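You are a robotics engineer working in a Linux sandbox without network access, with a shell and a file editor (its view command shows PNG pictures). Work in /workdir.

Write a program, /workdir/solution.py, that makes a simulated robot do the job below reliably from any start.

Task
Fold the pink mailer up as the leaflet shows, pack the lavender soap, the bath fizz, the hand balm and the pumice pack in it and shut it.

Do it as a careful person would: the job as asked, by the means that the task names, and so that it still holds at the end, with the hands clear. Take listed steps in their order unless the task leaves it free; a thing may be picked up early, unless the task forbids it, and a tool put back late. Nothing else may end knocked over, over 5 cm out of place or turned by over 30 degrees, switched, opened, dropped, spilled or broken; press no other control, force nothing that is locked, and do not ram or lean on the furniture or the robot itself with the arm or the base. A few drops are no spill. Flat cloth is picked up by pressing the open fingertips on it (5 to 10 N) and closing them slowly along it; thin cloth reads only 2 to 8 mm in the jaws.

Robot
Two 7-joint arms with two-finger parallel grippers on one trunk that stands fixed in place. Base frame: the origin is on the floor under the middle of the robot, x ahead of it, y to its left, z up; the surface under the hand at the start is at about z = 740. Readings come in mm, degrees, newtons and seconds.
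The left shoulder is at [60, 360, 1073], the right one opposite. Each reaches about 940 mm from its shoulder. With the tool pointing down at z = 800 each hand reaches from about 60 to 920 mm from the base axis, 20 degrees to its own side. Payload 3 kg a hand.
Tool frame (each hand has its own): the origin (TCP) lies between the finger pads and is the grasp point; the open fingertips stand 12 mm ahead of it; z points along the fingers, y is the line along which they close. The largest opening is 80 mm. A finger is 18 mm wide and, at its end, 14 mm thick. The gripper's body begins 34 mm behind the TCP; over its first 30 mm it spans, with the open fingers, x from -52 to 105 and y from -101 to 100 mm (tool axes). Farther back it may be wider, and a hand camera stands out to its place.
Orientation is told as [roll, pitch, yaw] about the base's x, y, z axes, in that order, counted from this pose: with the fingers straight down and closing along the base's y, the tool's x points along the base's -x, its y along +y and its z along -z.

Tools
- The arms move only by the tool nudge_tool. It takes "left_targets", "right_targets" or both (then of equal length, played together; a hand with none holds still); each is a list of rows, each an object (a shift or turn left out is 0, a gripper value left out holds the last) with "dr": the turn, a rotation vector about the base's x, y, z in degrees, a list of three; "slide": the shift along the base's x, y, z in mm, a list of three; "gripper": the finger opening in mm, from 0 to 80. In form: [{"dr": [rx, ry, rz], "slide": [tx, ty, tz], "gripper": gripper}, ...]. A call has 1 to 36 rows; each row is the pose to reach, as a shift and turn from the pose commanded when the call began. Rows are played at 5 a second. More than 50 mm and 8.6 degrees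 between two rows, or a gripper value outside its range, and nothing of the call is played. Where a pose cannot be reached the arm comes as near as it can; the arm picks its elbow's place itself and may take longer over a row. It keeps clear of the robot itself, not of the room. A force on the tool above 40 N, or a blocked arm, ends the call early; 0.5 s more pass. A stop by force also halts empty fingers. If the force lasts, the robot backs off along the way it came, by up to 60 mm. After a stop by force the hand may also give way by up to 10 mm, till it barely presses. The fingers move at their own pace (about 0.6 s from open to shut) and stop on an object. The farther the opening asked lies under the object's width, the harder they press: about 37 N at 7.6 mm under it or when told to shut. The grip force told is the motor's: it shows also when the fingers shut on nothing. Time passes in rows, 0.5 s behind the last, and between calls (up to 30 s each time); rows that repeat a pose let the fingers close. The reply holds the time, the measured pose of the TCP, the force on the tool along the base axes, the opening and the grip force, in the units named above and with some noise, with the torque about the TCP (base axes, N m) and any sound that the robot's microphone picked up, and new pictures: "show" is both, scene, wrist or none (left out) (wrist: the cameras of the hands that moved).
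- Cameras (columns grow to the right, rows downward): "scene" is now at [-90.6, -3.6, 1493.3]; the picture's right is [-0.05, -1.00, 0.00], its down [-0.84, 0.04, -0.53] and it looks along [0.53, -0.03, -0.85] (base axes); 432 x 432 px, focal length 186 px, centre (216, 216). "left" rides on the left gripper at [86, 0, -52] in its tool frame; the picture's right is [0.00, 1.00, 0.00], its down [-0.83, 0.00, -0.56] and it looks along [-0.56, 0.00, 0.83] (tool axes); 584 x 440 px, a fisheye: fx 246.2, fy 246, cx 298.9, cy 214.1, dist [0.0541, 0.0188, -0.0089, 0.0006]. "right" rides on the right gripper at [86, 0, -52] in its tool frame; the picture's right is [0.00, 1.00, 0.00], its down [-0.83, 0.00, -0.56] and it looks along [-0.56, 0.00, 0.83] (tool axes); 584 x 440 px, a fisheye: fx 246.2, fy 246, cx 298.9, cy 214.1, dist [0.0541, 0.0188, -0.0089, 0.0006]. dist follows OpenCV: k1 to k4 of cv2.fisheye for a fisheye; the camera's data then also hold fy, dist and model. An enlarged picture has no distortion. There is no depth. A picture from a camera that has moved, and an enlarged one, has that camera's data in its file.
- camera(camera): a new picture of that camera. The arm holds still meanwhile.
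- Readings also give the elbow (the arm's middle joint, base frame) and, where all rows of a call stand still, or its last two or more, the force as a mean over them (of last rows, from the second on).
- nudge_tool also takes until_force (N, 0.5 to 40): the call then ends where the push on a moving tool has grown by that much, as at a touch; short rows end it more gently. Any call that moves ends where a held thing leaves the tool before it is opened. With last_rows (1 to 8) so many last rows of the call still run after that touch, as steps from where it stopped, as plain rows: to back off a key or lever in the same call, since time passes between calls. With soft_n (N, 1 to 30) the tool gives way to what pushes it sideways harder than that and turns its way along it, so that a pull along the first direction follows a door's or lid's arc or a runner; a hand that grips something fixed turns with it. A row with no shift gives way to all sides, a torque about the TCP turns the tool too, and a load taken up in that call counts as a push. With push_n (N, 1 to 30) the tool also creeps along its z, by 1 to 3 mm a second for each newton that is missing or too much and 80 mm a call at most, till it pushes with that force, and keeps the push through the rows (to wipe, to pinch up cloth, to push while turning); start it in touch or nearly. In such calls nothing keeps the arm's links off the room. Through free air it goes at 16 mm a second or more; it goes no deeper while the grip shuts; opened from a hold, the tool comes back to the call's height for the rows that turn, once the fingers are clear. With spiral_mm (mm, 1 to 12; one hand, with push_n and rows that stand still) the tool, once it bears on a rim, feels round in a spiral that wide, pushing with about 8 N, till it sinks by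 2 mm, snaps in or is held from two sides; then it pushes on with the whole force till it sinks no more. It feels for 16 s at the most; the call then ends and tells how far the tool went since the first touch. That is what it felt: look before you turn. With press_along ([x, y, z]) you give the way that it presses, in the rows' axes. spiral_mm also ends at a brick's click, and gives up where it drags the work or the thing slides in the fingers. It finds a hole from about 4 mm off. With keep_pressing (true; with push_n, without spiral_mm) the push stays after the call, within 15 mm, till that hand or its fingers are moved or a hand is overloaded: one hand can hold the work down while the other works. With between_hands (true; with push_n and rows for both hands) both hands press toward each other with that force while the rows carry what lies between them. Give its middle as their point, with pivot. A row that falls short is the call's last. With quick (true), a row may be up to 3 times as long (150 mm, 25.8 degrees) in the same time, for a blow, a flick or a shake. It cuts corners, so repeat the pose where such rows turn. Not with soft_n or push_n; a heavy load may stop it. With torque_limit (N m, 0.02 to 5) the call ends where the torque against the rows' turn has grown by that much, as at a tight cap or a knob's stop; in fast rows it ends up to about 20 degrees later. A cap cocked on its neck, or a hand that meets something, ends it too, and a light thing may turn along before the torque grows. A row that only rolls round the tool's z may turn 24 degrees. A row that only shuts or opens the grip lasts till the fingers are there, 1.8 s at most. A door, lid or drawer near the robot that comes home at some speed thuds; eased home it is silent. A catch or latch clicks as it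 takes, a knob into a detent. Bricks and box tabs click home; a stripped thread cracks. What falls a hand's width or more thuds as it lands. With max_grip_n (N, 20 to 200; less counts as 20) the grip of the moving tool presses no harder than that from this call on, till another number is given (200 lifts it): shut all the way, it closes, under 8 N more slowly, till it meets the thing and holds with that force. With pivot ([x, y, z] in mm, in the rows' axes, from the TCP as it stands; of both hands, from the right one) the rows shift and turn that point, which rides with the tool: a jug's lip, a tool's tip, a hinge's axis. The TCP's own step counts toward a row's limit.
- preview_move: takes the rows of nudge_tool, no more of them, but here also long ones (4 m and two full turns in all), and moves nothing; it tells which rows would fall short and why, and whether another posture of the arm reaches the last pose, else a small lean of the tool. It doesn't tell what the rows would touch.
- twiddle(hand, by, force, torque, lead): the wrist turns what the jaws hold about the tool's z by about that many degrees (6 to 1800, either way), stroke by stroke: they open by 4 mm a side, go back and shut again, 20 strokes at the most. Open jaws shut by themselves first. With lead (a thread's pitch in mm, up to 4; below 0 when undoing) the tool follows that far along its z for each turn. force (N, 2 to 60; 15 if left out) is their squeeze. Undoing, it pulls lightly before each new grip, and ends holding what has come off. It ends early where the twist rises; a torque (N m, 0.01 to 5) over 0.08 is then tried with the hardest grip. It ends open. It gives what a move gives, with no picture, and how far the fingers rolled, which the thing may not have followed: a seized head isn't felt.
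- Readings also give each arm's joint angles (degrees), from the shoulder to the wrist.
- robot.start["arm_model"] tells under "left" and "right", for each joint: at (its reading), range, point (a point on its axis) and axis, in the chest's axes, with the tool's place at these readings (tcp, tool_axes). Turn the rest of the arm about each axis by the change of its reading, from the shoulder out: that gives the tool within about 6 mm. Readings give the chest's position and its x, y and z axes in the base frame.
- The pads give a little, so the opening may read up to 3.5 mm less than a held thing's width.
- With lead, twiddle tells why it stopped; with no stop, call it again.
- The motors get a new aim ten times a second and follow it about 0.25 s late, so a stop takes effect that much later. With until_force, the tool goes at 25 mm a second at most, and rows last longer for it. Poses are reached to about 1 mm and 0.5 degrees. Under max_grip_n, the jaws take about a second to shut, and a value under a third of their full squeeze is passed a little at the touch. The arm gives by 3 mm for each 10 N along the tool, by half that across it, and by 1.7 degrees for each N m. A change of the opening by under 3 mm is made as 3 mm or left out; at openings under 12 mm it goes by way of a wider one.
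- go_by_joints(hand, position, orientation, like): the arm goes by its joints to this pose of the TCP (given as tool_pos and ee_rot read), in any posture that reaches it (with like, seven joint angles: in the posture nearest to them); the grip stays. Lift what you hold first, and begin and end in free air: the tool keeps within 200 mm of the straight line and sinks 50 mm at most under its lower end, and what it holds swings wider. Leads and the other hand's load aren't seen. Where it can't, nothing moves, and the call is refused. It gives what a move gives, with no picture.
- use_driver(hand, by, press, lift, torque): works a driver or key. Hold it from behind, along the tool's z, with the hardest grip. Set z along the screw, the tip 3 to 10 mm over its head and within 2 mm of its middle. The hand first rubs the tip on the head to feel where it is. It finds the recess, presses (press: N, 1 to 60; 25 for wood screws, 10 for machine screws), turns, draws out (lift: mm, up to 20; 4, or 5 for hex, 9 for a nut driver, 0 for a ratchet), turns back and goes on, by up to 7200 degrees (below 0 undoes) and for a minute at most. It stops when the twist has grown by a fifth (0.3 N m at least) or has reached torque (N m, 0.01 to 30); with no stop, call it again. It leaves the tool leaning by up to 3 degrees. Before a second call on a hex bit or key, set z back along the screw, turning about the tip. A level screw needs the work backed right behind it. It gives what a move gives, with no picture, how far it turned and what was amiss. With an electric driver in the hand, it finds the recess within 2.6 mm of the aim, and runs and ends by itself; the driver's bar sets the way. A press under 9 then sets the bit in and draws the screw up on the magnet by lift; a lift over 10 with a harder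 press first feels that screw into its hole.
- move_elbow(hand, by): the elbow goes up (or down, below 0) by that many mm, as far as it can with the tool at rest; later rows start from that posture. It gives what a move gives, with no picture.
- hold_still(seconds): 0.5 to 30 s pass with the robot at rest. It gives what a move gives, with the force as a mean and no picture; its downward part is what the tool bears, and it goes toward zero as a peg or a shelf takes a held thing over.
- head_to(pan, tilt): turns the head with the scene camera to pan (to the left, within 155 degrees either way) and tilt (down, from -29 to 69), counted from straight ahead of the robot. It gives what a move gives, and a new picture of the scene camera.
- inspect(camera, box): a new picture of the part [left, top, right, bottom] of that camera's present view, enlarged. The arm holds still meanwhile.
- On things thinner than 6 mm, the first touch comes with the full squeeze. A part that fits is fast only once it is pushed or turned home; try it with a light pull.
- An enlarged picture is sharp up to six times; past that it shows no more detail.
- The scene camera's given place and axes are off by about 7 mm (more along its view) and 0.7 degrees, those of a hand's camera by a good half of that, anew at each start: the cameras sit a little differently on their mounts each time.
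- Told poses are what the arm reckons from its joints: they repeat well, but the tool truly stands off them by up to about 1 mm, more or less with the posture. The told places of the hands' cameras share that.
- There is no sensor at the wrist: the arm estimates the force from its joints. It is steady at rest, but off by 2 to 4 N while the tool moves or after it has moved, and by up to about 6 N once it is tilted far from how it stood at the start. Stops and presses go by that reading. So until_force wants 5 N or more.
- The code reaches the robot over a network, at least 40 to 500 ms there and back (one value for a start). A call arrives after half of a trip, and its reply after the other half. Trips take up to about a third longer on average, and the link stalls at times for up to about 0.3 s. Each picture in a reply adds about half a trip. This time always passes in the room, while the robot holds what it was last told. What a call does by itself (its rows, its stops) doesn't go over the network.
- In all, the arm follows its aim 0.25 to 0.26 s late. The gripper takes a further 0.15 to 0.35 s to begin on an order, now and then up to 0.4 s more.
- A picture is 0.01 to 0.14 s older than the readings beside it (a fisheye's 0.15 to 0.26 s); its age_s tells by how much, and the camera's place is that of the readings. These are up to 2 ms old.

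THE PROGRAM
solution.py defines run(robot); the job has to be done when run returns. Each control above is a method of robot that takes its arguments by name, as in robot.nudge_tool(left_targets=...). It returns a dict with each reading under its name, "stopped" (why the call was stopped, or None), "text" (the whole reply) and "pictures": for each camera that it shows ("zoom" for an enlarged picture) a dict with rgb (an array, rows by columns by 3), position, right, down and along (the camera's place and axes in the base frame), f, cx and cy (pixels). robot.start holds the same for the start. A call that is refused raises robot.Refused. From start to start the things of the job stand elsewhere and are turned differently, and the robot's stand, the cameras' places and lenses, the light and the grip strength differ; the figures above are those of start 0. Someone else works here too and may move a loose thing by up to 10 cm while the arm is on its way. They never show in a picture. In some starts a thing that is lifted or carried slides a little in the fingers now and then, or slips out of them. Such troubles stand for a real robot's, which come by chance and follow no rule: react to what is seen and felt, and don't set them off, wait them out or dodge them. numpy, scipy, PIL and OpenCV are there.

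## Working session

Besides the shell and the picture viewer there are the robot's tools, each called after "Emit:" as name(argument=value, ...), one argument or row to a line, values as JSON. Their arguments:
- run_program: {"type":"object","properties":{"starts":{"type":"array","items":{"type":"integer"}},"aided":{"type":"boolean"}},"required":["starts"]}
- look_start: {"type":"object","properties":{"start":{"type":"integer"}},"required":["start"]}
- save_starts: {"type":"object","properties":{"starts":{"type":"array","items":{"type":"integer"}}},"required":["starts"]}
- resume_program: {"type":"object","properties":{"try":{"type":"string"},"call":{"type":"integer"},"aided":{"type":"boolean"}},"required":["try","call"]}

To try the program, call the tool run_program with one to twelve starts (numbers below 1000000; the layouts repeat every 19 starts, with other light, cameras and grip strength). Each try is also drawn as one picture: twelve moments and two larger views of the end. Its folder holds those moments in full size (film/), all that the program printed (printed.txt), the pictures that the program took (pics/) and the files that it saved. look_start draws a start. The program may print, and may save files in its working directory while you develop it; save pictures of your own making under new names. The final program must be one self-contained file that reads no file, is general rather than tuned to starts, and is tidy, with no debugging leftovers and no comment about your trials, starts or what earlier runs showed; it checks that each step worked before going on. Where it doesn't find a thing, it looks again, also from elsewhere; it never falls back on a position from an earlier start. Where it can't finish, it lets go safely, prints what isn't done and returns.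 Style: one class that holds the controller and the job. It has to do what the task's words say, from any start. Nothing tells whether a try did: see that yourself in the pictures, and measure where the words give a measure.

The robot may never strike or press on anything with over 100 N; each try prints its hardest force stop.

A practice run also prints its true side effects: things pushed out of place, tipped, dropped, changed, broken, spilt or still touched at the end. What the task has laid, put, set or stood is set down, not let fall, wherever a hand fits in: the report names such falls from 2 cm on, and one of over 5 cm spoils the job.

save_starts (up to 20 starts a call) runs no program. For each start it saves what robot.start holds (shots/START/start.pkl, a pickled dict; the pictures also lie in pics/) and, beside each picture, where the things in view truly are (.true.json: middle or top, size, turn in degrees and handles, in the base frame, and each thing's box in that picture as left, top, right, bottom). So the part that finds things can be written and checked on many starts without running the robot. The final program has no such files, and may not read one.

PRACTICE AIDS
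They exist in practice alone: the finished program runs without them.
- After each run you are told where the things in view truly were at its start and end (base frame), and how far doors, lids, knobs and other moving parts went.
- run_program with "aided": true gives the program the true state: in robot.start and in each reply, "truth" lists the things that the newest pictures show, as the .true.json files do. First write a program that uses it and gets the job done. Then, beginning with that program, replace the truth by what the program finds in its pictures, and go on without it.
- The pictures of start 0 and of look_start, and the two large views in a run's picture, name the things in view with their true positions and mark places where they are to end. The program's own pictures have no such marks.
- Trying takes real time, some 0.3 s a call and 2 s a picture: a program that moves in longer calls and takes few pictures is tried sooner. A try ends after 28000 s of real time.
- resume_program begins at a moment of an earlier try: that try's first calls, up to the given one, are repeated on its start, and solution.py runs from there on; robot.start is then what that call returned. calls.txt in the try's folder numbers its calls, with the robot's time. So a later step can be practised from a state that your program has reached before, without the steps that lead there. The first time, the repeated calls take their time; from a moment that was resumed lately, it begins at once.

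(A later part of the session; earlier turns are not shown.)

Emit:
resume_program(
  try="053_start11",
  call=102,
  aided=true,
)

```text
start 11: the program ran to its end; ended at 338 s after 53 calls; force stops 1, the hardest at 50 N; side effects: gift box left roll is still touched; picture: runs/054_start11/film.png
truly, at the start (base frame, mm): pink mailer middle [482.0, -4.0, 741.0], turned -88.0 degrees; lavender soap middle [384.0, 219.0, 749.0], turned 143.0 degrees; pink mailer inside top [486.0, -4.0, 743.0], turned -88.0 degrees; bath fizz middle [403.0, 371.0, 749.0], turned -88.0 degrees; hand balm middle [430.0, -338.0, 749.0], turned -157.0 degrees; pumice pack middle [571.0, -418.0, 749.0], turned -167.0 degrees; pink mailer right inner wall middle [488.0, -195.0, 741.0], turned to -0.0 degrees (shut 90.0, open 0.0); pink mailer right wall top middle [487.0, -164.0, 741.0], turned to -0.0 degrees (shut 90.0, open 0.0); pink mailer right outer wall middle [486.0, -132.0, 741.0], turned to -0.0 degrees (shut 90.0, open 0.0); pink mailer left inner wall middle [476.0, 187.0, 741.0], turned to -0.0 degrees (shut 90.0, open 0.0); pink mailer left wall top middle [477.0, 156.0, 741.0], turned to -0.0 degrees (shut 90.0, open 0.0); pink mailer right back ear middle [565.0, -119.0, 741.0], turned to 0.0 degrees (shut 90.0, open 0.0); pink mailer right front ear middle [407.0, -124.0, 741.0], turned to -0.0 degrees (shut 90.0, open 0.0); pink mailer left back ear middle [558.0, 116.0, 741.0], turned to 0.0 degrees (shut 90.0, open 0.0); pink mailer left outer wall middle [478.0, 123.0, 741.0], turned to -0.0 degrees (shut 90.0, open 0.0); pink mailer left lid wing middle [639.0, 109.0, 741.0], turned to 0.0 degrees (shut 90.0, open 0.0)
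truly, at the end (base frame, mm): pink mailer middle [476.0, -38.0, 741.0], turned -90.0 degrees; lavender soap middle [448.0, 201.0, 749.0], turned -180.0 degrees; pink mailer inside top [480.0, -38.0, 743.0], turned -90.0 degrees; bath fizz middle [569.0, 470.0, 749.0], turned 0.0 degrees; hand balm middle [481.0, -470.0, 749.0], turned 180.0 degrees; pumice pack middle [571.0, -418.0, 749.0], turned -167.0 degrees; pink mailer left wall top middle [476.0, 57.0, 799.0], turned to 94.1 degrees (shut 90.0, open 0.0); pink mailer left outer wall middle [476.0, 61.0, 771.0], turned to 89.7 degrees (shut 90.0, open 0.0); pink mailer left inner wall middle [476.0, 53.0, 771.0], turned to 85.2 degrees (shut 90.0, open 0.0); pink mailer left front ear middle [447.0, 57.0, 769.0], turned to 89.5 degrees (shut 90.0, open 0.0); pink mailer left lid wing middle [531.0, 70.0, 850.0], turned to -0.8 degrees (shut 90.0, open 0.0); pink mailer front wall middle [424.0, -38.0, 770.0], turned to 89.3 degrees (shut 90.0, open 0.0); pink mailer lid middle [530.0, -38.0, 849.0], turned to -2.9 degrees (shut 90.0, open 0.0); pink mailer back wall middle [528.0, -38.0, 771.0], turned to 89.8 degrees (shut 90.0, open 0.0); pink mailer tuck flap middle [534.0, -38.0, 925.0], turned to 1.0 degrees (shut 90.0, open 0.0); pink mailer right wall top middle [476.0, -133.0, 800.0], turned to 90.2 degrees (shut 90.0, open 0.0)
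truly, parts that move: pink mailer right inner wall turns from 90 (shut) to 0 (open) degrees: -0 at the start, -0 to 109.8 on the way, 89.1 at the end; pink mailer right wall top turns from 90 (shut) to 0 (open) degrees: -0 at the start, -0 to 98.4 on the way, 90.2 at the end; pink mailer right outer wall turns from 90 (shut) to 0 (open) degrees: -0 at the start, -0 to 90.4 on the way, 89.5 at the end; pink mailer left inner wall turns from 90 (shut) to 0 (open) degrees: -0 at the start, -0 to 109 on the way, 85.2 at the end; pink mailer left wall top turns from 90 (shut) to 0 (open) degrees: -0 at the start, -0 to 99.1 on the way, 94.1 at the end; pink mailer right back ear turns from 90 (shut) to 0 (open) degrees: 0 at the start, 0 to 89.4 on the way, 89.4 at the end; pink mailer right front ear turns from 90 (shut) to 0 (open) degrees: -0 at the start, -0 to 89.9 on the way, 89.4 at the end; pink mailer left back ear turns from 90 (shut) to 0 (open) degrees: 0 at the start, -1 to 145.4 on the way, 89.4 at the end
rwt=90.2
be rest l tip [197  10 119] F [0 0 0] w40 box [-1  0  3] 0 bw=91 fw=89 lbe=54 riw=89.1 row=90 rwt=90.2
be2 l tip [73 24 24] F [0 0 0] w80 box [0 1 2] -1 fw=88 lbe=145 lfe=86 riw=89.1 row=90 rwt=90.2
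dwelt box [0 1 2] -1 fw=88 lbe=145 lfe=86 riw=89.1 row=90 rwt=90.2
be2 rest l tip [151  10  97] F [0 0 2] w80 box [-1  0  3] 0 bw=90 fw=88 lbe=83 riw=89.1 row=90 rwt=90.2
# ears t=292 [471.0, 1.0, 743.0] -90.0 1 bw=90 fw=88 lbe=83 rbe=89 riw=89 row=90 rwt=90
tilt l tip [240 -11  52] F [-1  0  2] w0 box [ 6  0 38] 0 bw=90 fw=88 rbe=89 riw=89.1 row=90 rwt=90.2
under l tip [196 -10  53] F [-1  0  0] w0 box [ 5  0 38] 0 bw=90 fw=88 rbe=89 riw=89.1 row=90 rwt=90.2
down l tip [178 -10  64] F [1 1 2] w0 box [1 0 3] -1 fw=88 lbe=83 lfe=86 liw=9.5 low=31 lwt=10.2 rbe=89 riw=89.1 row=90 rwt=90.2
roll l tip [ 83 -10  90] F [2 0 1] w50 box [1 0 2] 0 fw=88 lfe=90 liw=12.1 low=90 lwt=18.5 rbe=89 riw=89.1 row=90 rwt=90.2
roll l tip [ 55 -10  45] F [ 0 -2  3] w50 box [ 0 -1  2] 0 fw=88 lbe=90 lfe=90 liw=13.6 low=90 lwt=99.1 rbe=89 riw=89.1 row=90 rwt=90.2
roll l tip [ 87 -10  20] F [-2 -1  3] w28 box [ 0 -1  2] 0 fw=88 lbe=90 lfe=90 liw=57.3 low=90 lwt=99.1 rbe=89 riw=89.1 row=90 rwt=90.2
pinch l tip [ 95 -10  17] F [-1  1  6] w9 box [ 0 -1  2] 0 fw=87 lbe=90 lfe=90 liw=109.0 low=90 lwt=71.1 rbe=89 riw=89.1 row=90 rwt=90.2
load l tip [ 95 -10  16] F [ 3 -6 26] w9 box [ 0 -1  2] 0 fw=87 lbe=90 lfe=90 liw=103.4 low=90 lwt=77.0 rbe=89 riw=89.1 row=90 rwt=90.2
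  note: heard: click
seat l tip [94 -9 15] F [ 1 -2 22] w16 box [0 0 2] 0 fw=87 lbe=90 lfe=90 liw=88.6 low=90 lwt=90.6 rbe=89 riw=89.1 row=90 rwt=90.2
# latched t=316 [471.0, 1.0, 743.0] -90.0 2 fw=89 lbe=89 lfe=89 liw=89 low=90 lwt=91 rbe=89 riw=89 row=90 rwt=90
# tray t=324 [469.0, 1.0, 741.0] -90.0 0 lbe=89 lfe=89 liw=89 low=90 lwt=91 riw=89 row=90 rwt=90
  note: stopped in row 11 (left hand): the held thing left the tool; the commanded pose is now the measured one
# carried t=334 [469.0, 1.0, 741.0] -90.0 0 bw=90 fw=89 lfe=89 lid=-3 liw=89 low=90 lwt=91 riw=89 rwt=90
  note: stopped in row 7 (left hand): the force on the tool passed its limit at 50 N (the readings are from after the stop); the commanded pose is now the measured one
 left [463.8, 67.5, 812.5] [-0.7, -0.1, 0.1] err [0. 0. 0.] F [2.0, 0.4, 6.5] w 0.0
 right [429.5, -330.4, 1032.0] [0.1, 0.0, 0.1] err [-0.5 -0.4  0. ] F [0.2, -0.3, -1.0] w 30.0
[-33.3, 48.2, 64.6, 131.8, -67.1, 46.2, 79.6] [-121.1, 45.4, 128.9, 151.1, -37.1, 66.5, 34.5]
ABORT short
```

Emit:
run_program(
  starts=[0,1,2,5,8,10,13,18],
  aided=true,
)

```text
start 0: the program ran to its end; ended at 69 s after 46 calls; force stops 0; side effects: none; picture: runs/055_start0/film.png
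truly, at the start (base frame, mm): pink mailer middle [569.0, 51.0, 741.0], turned 107.0 degrees; lavender soap middle [646.0, 360.0, 749.0], turned -19.0 degrees; pink mailer inside top [565.0, 50.0, 743.0], turned 107.0 degrees; bath fizz middle [756.0, 259.0, 749.0], turned -115.0 degrees; hand balm middle [773.0, -296.0, 749.0], turned -80.0 degrees; pumice pack middle [549.0, -321.0, 749.0], turned 126.0 degrees; pink mailer left inner wall middle [626.0, -132.0, 741.0], turned to -0.0 degrees (shut 90.0, open 0.0); pink mailer right inner wall middle [511.0, 233.0, 741.0], turned to 0.0 degrees (shut 90.0, open 0.0); pink mailer right wall top middle [521.0, 203.0, 741.0], turned to -0.0 degrees (shut 90.0, open 0.0); pink mailer right outer wall middle [530.0, 173.0, 741.0], turned to -0.0 degrees (shut 90.0, open 0.0); pink mailer left wall top middle [616.0, -102.0, 741.0], turned to -0.0 degrees (shut 90.0, open 0.0); pink mailer left back ear middle [528.0, -85.0, 741.0], turned to 0.0 degrees (shut 90.0, open 0.0); pink mailer right back ear middle [458.0, 139.0, 741.0], turned to 0.0 degrees (shut 90.0, open 0.0); pink mailer left outer wall middle [607.0, -71.0, 741.0], turned to -0.0 degrees (shut 90.0, open 0.0); pink mailer left lid wing middle [449.0, -100.0, 741.0], turned to 0.0 degrees (shut 90.0, open 0.0); pink mailer right front ear middle [609.0, 187.0, 741.0], turned to -0.0 degrees (shut 90.0, open 0.0)
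truly, at the end (base frame, mm): pink mailer middle [542.0, 66.0, 742.0], turned 179.0 degrees; lavender soap middle [484.0, 469.0, 749.0], turned 0.0 degrees; pink mailer inside top [542.0, 62.0, 743.0], turned 179.0 degrees; bath fizz middle [580.0, 470.0, 749.0], turned -180.0 degrees; hand balm middle [484.0, -470.0, 749.0], turned 180.0 degrees; pumice pack middle [581.0, -470.0, 749.0], turned 180.0 degrees; pink mailer right back ear middle [424.0, -11.0, 742.0], turned to -0.0 degrees (shut 90.0, open 0.0); pink mailer right lid wing middle [432.0, -91.0, 742.0], turned to 0.0 degrees (shut 90.0, open 0.0); pink mailer left back ear middle [658.0, -15.0, 742.0], turned to 0.0 degrees (shut 90.0, open 0.0); pink mailer left lid wing middle [648.0, -95.0, 742.0], turned to 0.0 degrees (shut 90.0, open 0.0); pink mailer right outer wall middle [415.0, 69.0, 742.0], turned to -0.0 degrees (shut 90.0, open 0.0); pink mailer right wall top middle [383.0, 69.0, 741.0], turned to 0.0 degrees (shut 90.0, open 0.0); pink mailer right inner wall middle [351.0, 70.0, 741.0], turned to 0.0 degrees (shut 90.0, open 0.0); pink mailer left wall top middle [702.0, 64.0, 742.0], turned to 0.0 degrees (shut 90.0, open 0.0); pink mailer left outer wall middle [670.0, 64.0, 742.0], turned to -0.0 degrees (shut 90.0, open 0.0); pink mailer left inner wall middle [734.0, 63.0, 742.0], turned to 0.0 degrees (shut 90.0, open 0.0)
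truly, parts that move: pink mailer left inner wall turns from 90 (shut) to 0 (open) degrees: -0 at the start, -0 to -0 on the way, 0 at the end; pink mailer right inner wall turns from 90 (shut) to 0 (open) degrees: 0 at the start, 0 to 0 on the way, 0 at the end; pink mailer right wall top turns from 90 (shut) to 0 (open) degrees: -0 at the start, -0 to -0 on the way, 0 at the end; pink mailer right outer wall turns from 90 (shut) to 0 (open) degrees: -0 at the start, -0 to -0 on the way, -0 at the end; pink mailer left wall top turns from 90 (shut) to 0 (open) degrees: -0 at the start, -0 to -0 on the way, 0 at the end; pink mailer left back ear turns from 90 (shut) to 0 (open) degrees: 0 at the start, 0 to 0 on the way, 0 at the end; pink mailer right back ear turns from 90 (shut) to 0 (open) degrees: 0 at the start, 0 to 0 on the way, -0 at the end; pink mailer left outer wall turns from 90 (shut) to 0 (open) degrees: -0 at the start, -0 to -0 on the way, -0 at the end
edge 410.0 foot [[893.0, -257.0], [953.0, 171.0]] 1.37
# start t=1 [569.0, 51.0, 741.0] 107.0 0 
# startl t=1 [569.0, 51.0, 741.0] 107.0 0 
# startr t=1 [569.0, 51.0, 741.0] 107.0 0 
parked lavender soap 43.8 -19
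# item t=18 [569.0, 51.0, 741.0] 107.0 0 
parked bath fizz 39.2 65
# item t=32 [569.0, 51.0, 741.0] 107.0 0 
parked hand balm 29.3 100
parked pumice pack 35.0 -54
# parked t=53 [569.0, 51.0, 741.0] 107.0 0 
route m -1 [[557.0, 60.0, 144.0], [545.0, 70.0, 180.0]] clear 139 support 116
# notch t=57 [569.0, 51.0, 741.0] 107.0 0 
 left [411.6, -49.2, 752.6] [-0.1, 0.1, -0.1] err [-0.5 -0.6 -0.4] F [-0.8, 0.2, -1.6] w 0.0
 right [677.5, -48.5, 753.4] [-0.1, 0.0, 0.0] err [-0.4  0.1  0.4] F [1.1, -0.1, 0.5] w 0.0
  note: left hand out of reach, approached as far as the arm can: row 6 (row 6: the arm would meet the other arm; short by 15.0 mm and 0.0 degrees)
 left [402.9, -50.8, 907.6] [-0.1, 0.0, -0.1] err [0. 0. 0.] F [-2.0, -0.5, -0.5] w 0.0
 right [686.5, -51.2, 922.0] [0.0, 0.0, 0.0] err [0. 0. 0.] F [1.1, -0.4, -0.1] w 0.0
[28.6, 12.6, 21.4, 130.1, -7.2, 38.3, 55.1] [33.5, 35.5, -8.8, 90.1, 6.2, 54.8, 22.7]
ABORT short

start 1: the program ran to its end; ended at 65 s after 50 calls; force stops 0; side effects: gift box front is still touched; gift box back is still touched; picture: runs/055_start1/film.png
truly, at the start (base frame, mm): pink mailer middle [458.0, -13.0, 741.0], turned -99.0 degrees; lavender soap middle [377.0, 383.0, 749.0], turned 70.0 degrees; pink mailer inside top [462.0, -14.0, 743.0], turned -99.0 degrees; bath fizz middle [613.0, 408.0, 749.0], turned -116.0 degrees; hand balm middle [554.0, -239.0, 749.0], turned 6.0 degrees; pumice pack middle [454.0, -289.0, 749.0], turned 140.0 degrees; pink mailer left inner wall middle [488.0, 175.0, 741.0], turned to -0.0 degrees (shut 90.0, open 0.0); pink mailer left wall top middle [483.0, 144.0, 741.0], turned to -0.0 degrees (shut 90.0, open 0.0); pink mailer left outer wall middle [478.0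, 112.0, 741.0], turned to -0.0 degrees (shut 90.0, open 0.0); pink mailer right back ear middle [518.0, -142.0, 741.0], turned to 0.0 degrees (shut 90.0, open 0.0); pink mailer right lid wing middle [599.0, -145.0, 741.0], turned to 0.0 degrees (shut 90.0, open 0.0); pink mailer left back ear middle [555.0, 90.0, 741.0], turned to 0.0 degrees (shut 90.0, open 0.0); pink mailer left front ear middle [399.0, 115.0, 741.0], turned to -0.0 degrees (shut 90.0, open 0.0); pink mailer back wall middle [538.0, -26.0, 741.0], turned to -0.0 degrees (shut 90.0, open 0.0); mailer leaflet middle [810.0, -122.0, 873.0], turned -110.0 degrees; pink mailer lid middle [616.0, -39.0, 741.0], turned to -0.0 degrees (shut 90.0, open 0.0)
truly, at the end (base frame, mm): pink mailer middle [444.0, 74.0, 742.0], turned -177.0 degrees; lavender soap middle [419.0, 470.0, 749.0], turned 0.0 degrees; pink mailer inside top [444.0, 70.0, 743.0], turned -177.0 degrees; bath fizz middle [613.0, 408.0, 749.0], turned -116.0 degrees; hand balm middle [420.0, -470.0, 749.0], turned 0.0 degrees; pumice pack middle [516.0, -470.0, 749.0], turned 180.0 degrees; pink mailer back wall middle [448.0, -6.0, 741.0], turned to 0.0 degrees (shut 90.0, open 0.0); pink mailer front wall middle [440.0, 155.0, 742.0], turned to -0.0 degrees (shut 90.0, open 0.0); pink mailer lid middle [452.0, -85.0, 742.0], turned to 0.0 degrees (shut 90.0, open 0.0); pink mailer right front ear middle [323.0, 148.0, 742.0], turned to 0.0 degrees (shut 90.0, open 0.0); pink mailer right back ear middle [331.0, -10.0, 742.0], turned to 0.1 degrees (shut 90.0, open 0.0); pink mailer left back ear middle [565.0, 1.0, 742.0], turned to 0.0 degrees (shut 90.0, open 0.0); pink mailer right lid wing middle [344.0, -90.0, 742.0], turned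 to 0.0 degrees (shut 90.0, open 0.0); pink mailer right outer wall middle [317.0, 68.0, 742.0], turned to 0.0 degrees (shut 90.0, open 0.0); pink mailer left lid wing middle [560.0, -80.0, 742.0], turned to 0.1 degrees (shut 90.0, open 0.0); pink mailer left front ear middle [558.0, 159.0, 742.0], turned to 0.0 degrees (shut 90.0, open 0.0)
truly, parts that move: pink mailer left inner wall turns from 90 (shut) to 0 (open) degrees: -0 at the start, -0 to -0 on the way, 0 at the end; pink mailer left wall top turns from 90 (shut) to 0 (open) degrees: -0 at the start, -0 to -0 on the way, 0 at the end; pink mailer left outer wall turns from 90 (shut) to 0 (open) degrees: -0 at the start, -0 to 0.1 on the way, 0.1 at the end; pink mailer right back ear turns from 90 (shut) to 0 (open) degrees: 0 at the start, 0 to 0.1 on the way, 0.1 at the end; pink mailer right lid wing turns from 90 (shut) to 0 (open) degrees: 0 at the start, 0 to 0 on the way, 0 at the end; pink mailer left back ear turns from 90 (shut) to 0 (open) degrees: 0 at the start, 0 to 0 on the way, 0 at the end; pink mailer left front ear turns from 90 (shut) to 0 (open) degrees: -0 at the start, -0 to -0 on the way, 0 at the end; pink mailer back wall turns from 90 (shut) to 0 (open) degrees: -0 at the start, -0 to -0 on the way, 0 at the end
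edge 250.0 foot [[655.0, -296.0], [803.0, 110.0]] 1.13
# start t=2 [458.0, -13.0, 741.0] -99.0 0 
# startl t=2 [458.0, -13.0, 741.0] -99.0 0 
# startr t=2 [458.0, -13.0, 741.0] -99.0 0 
parked lavender soap 43.4 70
# item t=16 [458.0, -13.0, 741.0] -99.0 0 
parked hand balm 29.1 6
parked pumice pack 34.8 -40
# parked t=34 [458.0, -13.0, 741.0] -99.0 0 
route m -1 [[367.0, 28.0, -140.0], [455.0, 70.0, -180.0]] clear 31 support 146
# notch t=37 [458.0, -13.0, 741.0] -99.0 0 
 left [587.8, -48.5, 753.0] [0.1, -0.1, 0.0] err [-0.1  0.1  0. ] F [1.3, 1.8, -0.1] w 0.0
 right [321.8, -48.4, 753.4] [-0.2, 0.1, 0.1] err [-0.3  0.2  0.4] F [-0.8, 0.7, 0.1] w 0.0
# dragged t=50 [443.0, 75.0, 742.0] -177.0 0 
# calib t=54 [443.0, 75.0, 742.0] -177.0 0 
0 l tip [ -28 -107    1] F [ -1 -12   2] w0 box [-1  1  2] 0 
  note: left hand out of reach, approached as far as the arm can: row 3 (row 3: the arm would meet the other arm; short by 2.0 mm and 5.0 degrees)
 left [409.4, 195.0, 753.0] [0.3, -0.1, 3.0] err [0. 0. 0.] F [-1.2, 11.6, 1.7] w 0.0
 right [437.7, -1.6, 757.7] [-0.1, -26.0, 92.8] err [ 0.3 -1.   6.6] F [-1.1, -2.6, 17.5] w 80.1
[-117.3, -25.7, 154.8, 150.0, 57.7, 12.3, -14.4] [31.9, 31.9, 13.6, 129.4, 79.2, 12.8, -127.4]
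ABORT short

start 2: the program ran to its end; ended at 67 s after 45 calls; force stops 1, the hardest at 40 N; side effects: none; picture: runs/055_start2/film.png
truly, at the start (base frame, mm): pink mailer middle [485.0, 48.0, 741.0], turned 122.0 degrees; lavender soap middle [521.0, 231.0, 749.0], turned 129.0 degrees; pink mailer inside top [482.0, 46.0, 743.0], turned 122.0 degrees; bath fizz middle [457.0, 378.0, 749.0], turned 69.0 degrees; hand balm middle [441.0, -362.0, 749.0], turned -98.0 degrees; pumice pack middle [623.0, -234.0, 749.0], turned -143.0 degrees; pink mailer right front ear middle [490.0, 189.0, 741.0], turned to -0.0 degrees (shut 90.0, open 0.0); pink mailer right inner wall middle [384.0, 210.0, 741.0], turned to 0.0 degrees (shut 90.0, open 0.0); pink mailer left inner wall middle [587.0, -114.0, 741.0], turned to -0.0 degrees (shut 90.0, open 0.0); pink mailer right wall top middle [400.0, 183.0, 741.0], turned to -0.0 degrees (shut 90.0, open 0.0); pink mailer left wall top middle [570.0, -87.0, 741.0], turned to -0.0 degrees (shut 90.0, open 0.0); pink mailer left back ear middle [481.0, -93.0, 741.0], turned to 0.0 degrees (shut 90.0, open 0.0); pink mailer right outer wall middle [418.0, 156.0, 741.0], turned to -0.0 degrees (shut 90.0, open 0.0); pink mailer left outer wall middle [553.0, -60.0, 741.0], turned to -0.0 degrees (shut 90.0, open 0.0); pink mailer left lid wing middle [408.0, -128.0, 741.0], turned to 0.0 degrees (shut 90.0, open 0.0); pink mailer left front ear middle [615.0, -9.0, 741.0], turned to -0.0 degrees (shut 90.0, open 0.0)
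truly, at the end (base frame, mm): pink mailer middle [474.0, 57.0, 742.0], turned 138.0 degrees; lavender soap middle [421.0, 470.0, 749.0], turned 180.0 degrees; pink mailer inside top [471.0, 54.0, 743.0], turned 138.0 degrees; bath fizz middle [515.0, 470.0, 749.0], turned 0.0 degrees; hand balm middle [419.0, -469.0, 749.0], turned -180.0 degrees; pumice pack middle [515.0, -469.0, 749.0], turned 180.0 degrees; pink mailer right back ear middle [333.0, 76.0, 742.0], turned to 0.0 degrees (shut 90.0, open 0.0); pink mailer left lid wing middle [448.0, -134.0, 742.0], turned to 0.0 degrees (shut 90.0, open 0.0); pink mailer left back ear middle [509.0, -80.0, 742.0], turned to 0.0 degrees (shut 90.0, open 0.0); pink mailer right lid wing middle [287.0, 9.0, 742.0], turned to -0.0 degrees (shut 90.0, open 0.0); pink mailer right outer wall middle [378.0, 142.0, 742.0], turned to -0.0 degrees (shut 90.0, open 0.0); pink mailer right wall top middle [354.0, 163.0, 742.0], turned to 0.0 degrees (shut 90.0, open 0.0); pink mailer left outer wall middle [569.0, -28.0, 742.0], turned to -0.0 degrees (shut 90.0, open 0.0); pink mailer left wall top middle [593.0, -49.0, 742.0], turned to 0.0 degrees (shut 90.0, open 0.0); pink mailer back wall middle [420.0, -3.0, 742.0], turned to -0.0 degrees (shut 90.0, open 0.0); pink mailer right inner wall middle [331.0, 184.0, 742.0], turned to 0.0 degrees (shut 90.0, open 0.0)
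truly, parts that move: pink mailer right front ear turns from 90 (shut) to 0 (open) degrees: -0 at the start, -0 to -0 on the way, -0 at the end; pink mailer right inner wall turns from 90 (shut) to 0 (open) degrees: 0 at the start, 0 to 0 on the way, 0 at the end; pink mailer left inner wall turns from 90 (shut) to 0 (open) degrees: -0 at the start, -0 to -0 on the way, -0 at the end; pink mailer right wall top turns from 90 (shut) to 0 (open) degrees: -0 at the start, -0 to -0 on the way, 0 at the end; pink mailer left wall top turns from 90 (shut) to 0 (open) degrees: -0 at the start, -0 to -0 on the way, 0 at the end; pink mailer left back ear turns from 90 (shut) to 0 (open) degrees: 0 at the start, 0 to 0 on the way, 0 at the end; pink mailer right outer wall turns from 90 (shut) to 0 (open) degrees: -0 at the start, -0 to -0 on the way, -0 at the end; pink mailer left outer wall turns from 90 (shut) to 0 (open) degrees: -0 at the start, -0 to -0 on the way, -0 at the end
edge 310.0 foot [[764.0, -346.0], [883.0, 69.0]] 1.34
# start t=2 [485.0, 48.0, 741.0] 122.0 0 
# startl t=2 [485.0, 48.0, 741.0] 122.0 0 
# startr t=2 [485.0, 48.0, 741.0] 122.0 0 
parked lavender soap 43.7 -51
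# item t=20 [485.0, 48.0, 741.0] 122.0 0 
parked bath fizz 38.9 69
# item t=34 [485.0, 48.0, 741.0] 122.0 0 
parked hand balm 29.2 82
parked pumice pack 35.1 37
# parked t=56 [485.0, 48.0, 741.0] 122.0 0 
route m -1 [[470.0, 59.0, 151.0], [455.0, 70.0, 180.0]] clear 71 support 136
# notch t=60 [485.0, 48.0, 741.0] 122.0 0 
  note: stopped in row 5 (right hand): the force on the tool passed its limit at 40 N (the readings are from after the stop); the commanded pose is now the measured one
 left [302.0, 54.7, 752.9] [-0.2, 0.1, -0.1] err [0. 0. 0.] F [0.1, 0.8, 0.5] w 0.0
 right [492.0, -122.2, 752.9] [0.0, 0.0, -0.1] err [0. 0. 0.] F [-0.9, -1.2, 0.3] w 10.0
[27.4, 23.4, 14.5, 151.5, -44.0, 7.9, 84.4] [56.9, 32.4, -22.5, 133.6, 37.2, 19.8, 2.2]
ABORT short

start 5: the program ran to its end; ended at 115 s after 75 calls; force stops 1, the hardest at 40 N; side effects: gift box front is still touched; gift box back is still touched; gift box lid is still touched; picture: runs/055_start5/film.png
truly, at the start (base frame, mm): pink mailer middle [631.0, 36.0, 741.0], turned 66.0 degrees; lavender soap middle [552.0, 272.0, 749.0], turned -159.0 degrees; pink mailer inside top [627.0, 38.0, 743.0], turned 66.0 degrees; bath fizz middle [444.0, 354.0, 749.0], turned -60.0 degrees; hand balm middle [511.0, -295.0, 749.0], turned 135.0 degrees; pumice pack middle [424.0, -102.0, 749.0], turned 116.0 degrees; pink mailer left inner wall middle [552.0, -138.0, 741.0], turned to -0.0 degrees (shut 90.0, open 0.0); pink mailer right lid wing middle [530.0, 201.0, 741.0], turned to 0.0 degrees (shut 90.0, open 0.0); pink mailer left wall top middle [565.0, -109.0, 741.0], turned to -0.0 degrees (shut 90.0, open 0.0); pink mailer left outer wall middle [579.0, -80.0, 741.0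], turned to -0.0 degrees (shut 90.0, open 0.0); pink mailer left back ear middle [511.0, -38.0, 741.0], turned to 0.0 degrees (shut 90.0, open 0.0); pink mailer tuck flap middle [417.0, 133.0, 741.0], turned to -0.0 degrees (shut 90.0, open 0.0); pink mailer right back ear middle [607.0, 176.0, 741.0], turned to 0.0 degrees (shut 90.0, open 0.0); pink mailer lid middle [486.0, 102.0, 741.0], turned to -0.0 degrees (shut 90.0, open 0.0); pink mailer left front ear middle [655.0, -103.0, 741.0], turned to -0.0 degrees (shut 90.0, open 0.0); pink mailer left lid wing middle [441.0, 3.0, 741.0], turned to 0.0 degrees (shut 90.0, open 0.0)
truly, at the end (base frame, mm): pink mailer middle [477.0, -65.0, 742.0], turned 2.0 degrees; lavender soap middle [420.0, 470.0, 749.0], turned 180.0 degrees; pink mailer inside top [477.0, -61.0, 743.0], turned 2.0 degrees; bath fizz middle [515.0, 470.0, 749.0], turned 0.0 degrees; hand balm middle [421.0, -470.0, 749.0], turned 180.0 degrees; pink mailer front wall middle [478.0, -95.0, 760.0], turned to 139.2 degrees (shut 90.0, open 0.0); pink mailer back wall middle [475.0, -7.0, 770.0], turned to 77.3 degrees (shut 90.0, open 0.0); pink mailer lid middle [474.0, 9.0, 847.0], turned to 1.7 degrees (shut 90.0, open 0.0); pink mailer left front ear middle [362.0, -103.0, 762.0], turned to -8.3 degrees (shut 90.0, open 0.0); pink mailer left lid wing middle [366.0, 4.0, 847.0], turned to 0.1 degrees (shut 90.0, open 0.0); pink mailer left outer wall middle [350.0, -70.0, 742.0], turned to 0.1 degrees (shut 90.0, open 0.0); pink mailer left back ear middle [357.0, -13.0, 769.0], turned to 0.5 degrees (shut 90.0, open 0.0); pink mailer tuck flap middle [473.0, 22.0, 921.0], turned to 1.4 degrees (shut 90.0, open 0.0); pink mailer right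 lid wing middle [582.0, 13.0, 848.0], turned to 0.0 degrees (shut 90.0, open 0.0); pink mailer right back ear middle [592.0, -2.0, 768.0], turned to 0.0 degrees (shut 90.0, open 0.0); pink mailer left wall top middle [317.0, -72.0, 742.0], turned to 0.0 degrees (shut 90.0, open 0.0)
truly, parts that move: pink mailer left inner wall turns from 90 (shut) to 0 (open) degrees: -0 at the start, -0 to -0 on the way, 0 at the end; pink mailer right lid wing turns from 90 (shut) to 0 (open) degrees: 0 at the start, 0 to 0 on the way, 0 at the end; pink mailer left wall top turns from 90 (shut) to 0 (open) degrees: -0 at the start, -0 to -0 on the way, 0 at the end; pink mailer left outer wall turns from 90 (shut) to 0 (open) degrees: -0 at the start, -0 to 3 on the way, 0.1 at the end; pink mailer left back ear turns from 90 (shut) to 0 (open) degrees: 0 at the start, 0 to 0.6 on the way, 0.5 at the end; pink mailer tuck flap turns from 90 (shut) to 0 (open) degrees: -0 at the start, -0 to 1.8 on the way, 1.4 at the end; pink mailer right back ear turns from 90 (shut) to 0 (open) degrees: 0 at the start, 0 to 0.1 on the way, 0 at the end; pink mailer lid turns from 90 (shut) to 0 (open) degrees: -0 at the start, -0 to 9.3 on the way, 1.7 at the end
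edge 330.0 foot [[754.0, -234.0], [859.0, 185.0]] 1.36
# start t=1 [631.0, 36.0, 741.0] 66.0 0 
# startl t=1 [631.0, 36.0, 741.0] 66.0 0 
# startr t=1 [631.0, 36.0, 741.0] 66.0 0 
parked lavender soap 43.7 21
# item t=15 [631.0, 36.0, 741.0] 66.0 0 
parked bath fizz 38.9 -60
# item t=25 [631.0, 36.0, 741.0] 66.0 0 
parked hand balm 29.2 -45
parked pumice pack 34.7 -64
# parked t=44 [631.0, 36.0, 741.0] 66.0 0 
route m 1 [[548.0, -17.0, 33.0], [465.0, -70.0, 0.0]] clear 62 support 135
# notch t=48 [631.0, 36.0, 741.0] 66.0 0 
 left [598.3, 48.3, 753.0] [0.0, 0.0, -0.1] err [ 0.4 -0.3  0. ] F [-0.1, 1.1, -0.4] w 0.0
 right [332.3, 48.9, 753.5] [-0.1, 0.1, -0.1] err [0.2 0.3 0.5] F [-0.2, -0.5, -0.3] w 0.0
# dragged t=59 [475.0, -76.0, 742.0] 3.0 0 
# calib t=62 [475.0, -76.0, 742.0] 3.0 0 
0 r tip [ -29 -108    1] F [  0 -10   2] w0 box [0 1 2] 0 
58 r tip [-29 -25 122] F [ 0 -1  0] w0 box [ 2 25 44] 0 bw=55 fw=7 low=3 row=2
off r tip [ -28 -156   70] F [ 0 -1  0] w0 box [ 1 -1 19] 0 bw=19 fw=3 low=3 row=3
under r tip [-29 -88  22] F [-1  1  0] w0 box [ 1  0 20] 0 bw=21 fw=3 low=3
55 r tip [-29 -30 104] F [ 2 -1 -2] w0 box [ 2 20 45] 0 bw=56 fw=3 low=2
20 r tip [-29 -80  41] F [0 1 1] w0 box [ 1  1 24] 0 bw=26 fw=3 low=2
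unheld r tip [-29 -83  41] F [-1  1  1] w0 box [ 1 -1 24] -0 bw=26 fw=3
reheld l tip [-9  2  7] F [-6 -2 17] w80 box [ 2 -2  2] -0 bw=14 fw=49
# reheld t=98 [477.0, -70.0, 742.0] 2.0 0 bw=14 fw=49
139 r tip [-28 -24  31] F [-2 -4  4] w0 box [0 1 1] 1 bw=14 fw=136 lfe=-3 rfe=-3
pressed r tip [-28 -22  29] F [-2 -1  6] w0 box [0 4 1] -0 bw=16 fw=136 lfe=-4 rfe=-4
pressed r tip [-28 -23  25] F [ 0 -1 13] w0 box [0 4 1] -0 bw=16 fw=140 lfe=-10 rfe=-10
free r tip [-28 -24  24] F [ 1 -2 12] w0 box [0 2 1] -0 bw=16 fw=142 lfe=-12 rfe=-12
under l tip [-14 243  44] F [-4  0 -1] w0 box [0 3 1] -0 bw=19 fw=142 lfe=-11 rfe=-11
up l tip [-13 125 179] F [-4  3 -3] w0 box [0 3 1] -0 bw=64 fw=142 lfe=-11 lid=9 rfe=-11 tf=2
  note: stopped in row 11 (left hand): the force on the tool passed its limit at 40 N (the readings are from after the stop); the commanded pose is now the measured one
 left [459.6, 14.5, 799.8] [0.1, -48.6, -87.8] err [0. 0. 0.] F [-2.3, 2.8, -1.1] w 3.2
 right [450.2, -101.4, 774.1] [-0.1, -38.5, 92.7] err [ 0.  -1.   3.4] F [-1.0, -3.1, 4.8] w 0.0
[-1.9, 32.2, 37.2, 131.3, 100.4, 22.8, -157.3] [-43.9, 57.1, 49.2, 142.3, -56.5, 2.1, -44.7]
ABORT short

start 8: the program ran to its end; ended at 121 s after 75 calls; force stops 1, the hardest at 40 N; side effects: gift box front is still touched; gift box back is still touched; gift box lid is still touched; picture: runs/055_start8/film.png
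truly, at the start (base frame, mm): pink mailer middle [509.0, 28.0, 741.0], turned -34.0 degrees; lavender soap middle [390.0, 298.0, 749.0], turned -178.0 degrees; pink mailer inside top [512.0, 32.0, 743.0], turned -34.0 degrees; bath fizz middle [521.0, 315.0, 749.0], turned -41.0 degrees; hand balm middle [631.0, -325.0, 749.0], turned 176.0 degrees; pumice pack middle [399.0, -323.0, 749.0], turned 9.0 degrees; pink mailer tuck flap middle [640.0, 223.0, 741.0], turned to -0.0 degrees (shut 90.0, open 0.0); pink mailer lid middle [598.0, 161.0, 741.0], turned to -0.0 degrees (shut 90.0, open 0.0); pink mailer left lid wing middle [508.0, 221.0, 741.0], turned to 0.0 degrees (shut 90.0, open 0.0); pink mailer right front ear middle [563.0, -103.0, 741.0], turned to -0.0 degrees (shut 90.0, open 0.0); pink mailer right lid wing middle [688.0, 101.0, 741.0], turned to 0.0 degrees (shut 90.0, open 0.0); pink mailer back wall middle [554.0, 95.0, 741.0], turned to -0.0 degrees (shut 90.0, open 0.0); pink mailer right inner wall middle [668.0, -78.0, 741.0], turned to -0.0 degrees (shut 90.0, open 0.0); pink mailer left back ear middle [456.0, 159.0, 741.0], turned to 0.0 degrees (shut 90.0, open 0.0); pink mailer right wall top middle [642.0, -61.0, 741.0], turned to -0.0 degrees (shut 90.0, open 0.0); pink mailer right outer wall middle [615.0, -43.0, 741.0], turned to -0.0 degrees (shut 90.0, open 0.0)
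truly, at the end (base frame, mm): pink mailer middle [458.0, -58.0, 742.0], turned -1.0 degrees; lavender soap middle [420.0, 468.0, 749.0], turned -180.0 degrees; pink mailer inside top [458.0, -54.0, 743.0], turned -1.0 degrees; bath fizz middle [514.0, 469.0, 749.0], turned -1.0 degrees; hand balm middle [419.0, -471.0, 749.0], turned 180.0 degrees; pink mailer front wall middle [457.0, -88.0, 760.0], turned to 139.7 degrees (shut 90.0, open 0.0); pink mailer back wall middle [459.0, 1.0, 770.0], turned to 75.7 degrees (shut 90.0, open 0.0); pink mailer lid middle [459.0, 17.0, 847.0], turned to 3.9 degrees (shut 90.0, open 0.0); pink mailer left front ear middle [340.0, -88.0, 762.0], turned to -8.9 degrees (shut 90.0, open 0.0); pink mailer left lid wing middle [351.0, 19.0, 847.0], turned to 0.1 degrees (shut 90.0, open 0.0); pink mailer left back ear middle [342.0, 3.0, 768.0], turned to 0.0 degrees (shut 90.0, open 0.0); pink mailer left outer wall middle [330.0, -55.0, 742.0], turned to 0.1 degrees (shut 90.0, open 0.0); pink mailer tuck flap middle [460.0, 30.0, 921.0], turned to 1.4 degrees (shut 90.0, open 0.0); pink mailer right lid wing middle [568.0, 15.0, 847.0], turned to 0.0 degrees (shut 90.0, open 0.0); pink mailer right back ear middle [576.0, -2.0, 768.0], turned to 0.0 degrees (shut 90.0, open 0.0); pink mailer left wall top middle [298.0, -55.0, 742.0], turned to 0.0 degrees (shut 90.0, open 0.0)
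truly, parts that move: pink mailer tuck flap turns from 90 (shut) to 0 (open) degrees: -0 at the start, -0 to 1.7 on the way, 1.4 at the end; pink mailer lid turns from 90 (shut) to 0 (open) degrees: -0 at the start, -0 to 9.2 on the way, 3.9 at the end; pink mailer left lid wing turns from 90 (shut) to 0 (open) degrees: 0 at the start, 0 to 0.1 on the way, 0.1 at the end; pink mailer right front ear turns from 90 (shut) to 0 (open) degrees: -0 at the start, -13.3 to -0 on the way, -12.7 at the end; pink mailer right lid wing turns from 90 (shut) to 0 (open) degrees: 0 at the start, 0 to 0 on the way, 0 at the end; pink mailer back wall turns from 90 (shut) to 0 (open) degrees: -0 at the start, -0 to 75.7 on the way, 75.7 at the end; pink mailer right inner wall turns from 90 (shut) to 0 (open) degrees: -0 at the start, -0 to -0 on the way, 0 at the end; pink mailer left back ear turns from 90 (shut) to 0 (open) degrees: 0 at the start, 0 to 0 on the way, 0 at the end
.0 foot [[885.0, -259.0], [751.0, 151.0]] 1.32
# start t=2 [509.0, 28.0, 741.0] -34.0 0 
# startl t=2 [509.0, 28.0, 741.0] -34.0 0 
# startr t=2 [509.0, 28.0, 741.0] -34.0 0 
parked lavender soap 43.5 2
# item t=16 [509.0, 28.0, 741.0] -34.0 0 
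parked bath fizz 38.7 -41
# item t=27 [509.0, 28.0, 741.0] -34.0 0 
parked hand balm 28.8 -4
  note: stopped in row 5 (right hand): the held thing left the tool; the commanded pose is now the measured one
parked pumice pack 34.6 9
# parked t=43 [509.0, 28.0, 741.0] -34.0 0 
route m 1 [[482.0, -21.0, -17.0], [455.0, -70.0, -0.0]] clear 43 support 161
# notch t=48 [509.0, 28.0, 741.0] -34.0 0 
 left [322.1, 47.6, 753.3] [0.0, 0.0, -0.1] err [-0.  -1.   0.3] F [0.9, -0.6, -0.5] w 0.0
 right [587.6, 48.6, 753.3] [0.1, -0.1, -0.2] err [-0.3 -0.   0.3] F [0.0, -0.9, 1.7] w 0.0
# dragged t=60 [457.0, -67.0, 742.0] -1.0 0 
# calib t=64 [457.0, -67.0, 742.0] -1.0 0 
0 r tip [ -27 -108    1] F [ -2 -10   6] w0 box [0 0 2] 0 
58 r tip [-27 -24 122] F [-1 -1  3] w0 box [ 1 25 45] 0 bw=56 fw=5 low=2
off r tip [ -28 -155   70] F [-1  0  2] w0 box [ 1 -1 20] 0 bw=21 low=2 row=2
under r tip [-27 -88  22] F [-1  0  2] w0 box [ 1  0 21] 0 bw=22 low=2
55 r tip [-28 -29 103] F [ 0 -2  0] w0 box [ 1 19 45] 0 bw=57 low=2
20 r tip [-28 -80  40] F [-1 -1  2] w0 box [ 1  1 25] 0 bw=26 low=2
unheld r tip [-28 -83  40] F [-2 -1  2] w0 box [ 0 -1 24] 0 bw=26
reheld l tip [-9  2  8] F [-2 -5 20] w80 box [ 1 -3  3] 0 bw=16 fw=47
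# reheld t=103 [458.0, -62.0, 743.0] -1.0 1 bw=16 fw=47
139 r tip [-29 -24  29] F [-1 -4  6] w0 box [0 1 1] 0 bw=15 fw=136 lfe=-3 rfe=-3
pressed r tip [-28 -22  29] F [-2  0  7] w0 box [0 3 1] -1 bw=16 fw=137 lfe=-6 rfe=-6
pressed r tip [-28 -22  25] F [-2 -1 18] w0 box [0 3 1] -1 bw=16 fw=142 lfe=-13 rfe=-13
free r tip [-28 -24  23] F [-2 -1 16] w0 box [0 1 1] -1 bw=17 fw=142 lfe=-13 rfe=-13
under l tip [-15 244  44] F [ 0  0 -2] w0 box [0 1 1] -1 bw=18 fw=142 lfe=-13 rfe=-13
up l tip [-14 125 179] F [-1  0 -3] w0 box [0 1 1] -1 bw=63 fw=142 lfe=-13 lid=9 rfe=-13 tf=2
  note: stopped in row 11 (left hand): the force on the tool passed its limit at 40 N (the readings are from after the stop); the commanded pose is now the measured one
 left [446.4, 22.0, 800.7] [-0.3, -48.3, -91.3] err [0. 0. 0.] F [-0.9, 1.6, -0.9] w 9.6
 right [429.1, -92.4, 774.1] [-0.5, -38.3, 89.3] err [ 0.  -1.3  3.9] F [-1.2, -1.9, 5.2] w 0.0
[36.9, 24.5, -3.1, 134.7, 102.6, 41.3, -151.8] [-34.1, 51.7, 40.3, 140.6, -78.8, -7.9, -16.2]
ABORT short

start 10: the program ran to its end; ended at 139 s after 79 calls; force stops 1, the hardest at 40 N; side effects: none; picture: runs/055_start10/film.png
truly, at the start (base frame, mm): pink mailer middle [343.0, -81.0, 741.0], turned -103.0 degrees; lavender soap middle [294.0, 126.0, 749.0], turned 62.0 degrees; pink mailer inside top [347.0, -82.0, 743.0], turned -103.0 degrees; bath fizz middle [459.0, 368.0, 749.0], turned 99.0 degrees; hand balm middle [460.0, -460.0, 749.0], turned -175.0 degrees; pumice pack middle [515.0, -324.0, 749.0], turned 74.0 degrees; mailer leaflet middle [768.0, -75.0, 873.0], turned -103.0 degrees; pink mailer right lid wing middle [473.0, -224.0, 741.0], turned to 0.0 degrees (shut 90.0, open 0.0); pink mailer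 left lid wing middle [523.0, -13.0, 741.0], turned to 0.0 degrees (shut 90.0, open 0.0); pink mailer right back ear middle [393.0, -214.0, 741.0], turned to 0.0 degrees (shut 90.0, open 0.0); pink mailer left back ear middle [447.0, 15.0, 741.0], turned to 0.0 degrees (shut 90.0, open 0.0); pink mailer right inner wall middle [299.0, -268.0, 741.0], turned to -0.0 degrees (shut 90.0, open 0.0); pink mailer right wall top middle [306.0, -237.0, 741.0], turned to -0.0 degrees (shut 90.0, open 0.0); pink mailer left inner wall middle [387.0, 105.0, 741.0], turned to -0.0 degrees (shut 90.0, open 0.0); pink mailer right outer wall middle [313.0, -206.0, 741.0], turned to -0.0 degrees (shut 90.0, open 0.0); pink mailer left wall top middle [380.0, 74.0, 741.0], turned to -0.0 degrees (shut 90.0, open 0.0)
truly, at the end (base frame, mm): pink mailer middle [414.0, 103.0, 741.0], turned 158.0 degrees; lavender soap middle [420.0, 469.0, 749.0], turned 0.0 degrees; pink mailer inside top [412.0, 99.0, 743.0], turned 158.0 degrees; bath fizz middle [514.0, 469.0, 749.0], turned -180.0 degrees; pink mailer right front ear middle [325.0, 197.0, 769.0], turned to -1.0 degrees (shut 90.0, open 0.0); pink mailer front wall middle [434.0, 153.0, 770.0], turned to 84.4 degrees (shut 90.0, open 0.0); pink mailer right lid wing middle [283.0, 68.0, 845.0], turned to 0.1 degrees (shut 90.0, open 0.0); pink mailer right outer wall middle [295.0, 150.0, 742.0], turned to 0.0 degrees (shut 90.0, open 0.0); pink mailer lid middle [384.0, 28.0, 845.0], turned to -8.9 degrees (shut 90.0, open 0.0); pink mailer right back ear middle [283.0, 93.0, 768.0], turned to -0.9 degrees (shut 90.0, open 0.0); pink mailer right wall top middle [265.0, 162.0, 742.0], turned to 0.0 degrees (shut 90.0, open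 0.0); pink mailer back wall middle [392.0, 49.0, 770.0], turned to 78.3 degrees (shut 90.0, open 0.0); pink mailer tuck flap middle [374.0, 4.0, 916.0], turned to 1.4 degrees (shut 90.0, open 0.0); pink mailer right inner wall middle [236.0, 174.0, 742.0], turned to 0.0 degrees (shut 90.0, open 0.0); pink mailer left front ear middle [543.0, 110.0, 769.0], turned to -1.0 degrees (shut 90.0, open 0.0); pink mailer left lid wing middle [484.0, -13.0, 845.0], turned to 0.1 degrees (shut 90.0, open 0.0)
truly, parts that move: pink mailer right lid wing turns from 90 (shut) to 0 (open) degrees: 0 at the start, 0 to 0.2 on the way, 0.1 at the end; pink mailer left lid wing turns from 90 (shut) to 0 (open) degrees: 0 at the start, 0 to 0.1 on the way, 0.1 at the end; pink mailer right back ear turns from 90 (shut) to 0 (open) degrees: 0 at the start, -5.4 to 0.2 on the way, -0.9 at the end; pink mailer left back ear turns from 90 (shut) to 0 (open) degrees: 0 at the start, -5.4 to 0 on the way, -0.9 at the end; pink mailer right inner wall turns from 90 (shut) to 0 (open) degrees: -0 at the start, -0 to -0 on the way, 0 at the end; pink mailer right wall top turns from 90 (shut) to 0 (open) degrees: -0 at the start, -0 to -0 on the way, 0 at the end; pink mailer left inner wall turns from 90 (shut) to 0 (open) degrees: -0 at the start, -0 to -0 on the way, -0 at the end; pink mailer right outer wall turns from 90 (shut) to 0 (open) degrees: -0 at the start, -0 to 3.3 on the way, 0 at the end
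.9, 753.2] [-0.1, 0.1, -0.1] err [-0.6 -0.3  0.2] F [-1.3, 0.9, -2.0] w 0.0
# dragged t=55 [426.0, 74.0, 742.0] -178.0 0 
# calib t=59 [426.0, 74.0, 742.0] -178.0 0 
0 l tip [ -28 -107    1] F [ -2 -11   0] w0 box [-1  1  2] -0 
58 l tip [-28 -24 122] F [-2 -2  0] w0 box [-1 25 44] -0 bw=54 fw=9 row=3
off l tip [ -28 -155   70] F [ 0 -2 -2] w0 box [-1  0 18] -0 bw=19 fw=5 low=3 row=3
under l tip [-28 -88  22] F [-1 -3 -1] w0 box [-1  0 19] -0 bw=20 fw=5 row=3
55 l tip [-28 -29 103] F [ 0 -3 -1] w0 box [ 0 20 45] -0 bw=56 fw=6 row=3
20 l tip [-28 -79  41] F [-2  0 -2] w0 box [-1  1 24] -0 bw=26 fw=6 row=3
unheld l tip [-28 -82  41] F [-3  0 -2] w0 box [-1  1 23] -0 bw=24 fw=6
reheld r tip [-9  3  7] F [ 2 -4 20] w80 box [ 0 -2  2] -0 bw=14 fw=49
# reheld t=98 [426.0, 68.0, 742.0] -178.0 0 bw=14 fw=50
139 l tip [-28 -24  31] F [-2 -7  3] w0 box [0 1 1] -0 bw=14 fw=137 lfe=-4 rfe=-4
pressed l tip [-28 -22  30] F [-1 -1  5] w0 box [-1  3  1] 1 bw=14 fw=136 lfe=-4 rfe=-4
pressed l tip [-28 -21  26] F [-1 -1 11] w0 box [-1  3  1] 1 bw=14 fw=141 lfe=-12 rfe=-12
free l tip [-29 -24  24] F [-2 -3  9] w0 box [-1  1  1] 1 bw=16 fw=142 lfe=-12 rfe=-12
under r tip [-15 244  44] F [-1  1 -2] w0 box [-1  1  1] 1 bw=19 fw=142 lfe=-12 rfe=-12
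up r tip [-15 127 179] F [-1  1 -4] w0 box [-1  1  1] 1 bw=63 fw=142 lfe=-12 lid=9 rfe=-12 tf=2
72 r tip [-13  73  51] F [3 5 8] w0 box [-1  1  1] 1 bw=76 fw=142 lid=3 rfe=-12
120 r tip [-14  34  47] F [0 2 4] w0 box [-1  1  1] 1 bw=118 fw=142 rfe=-12
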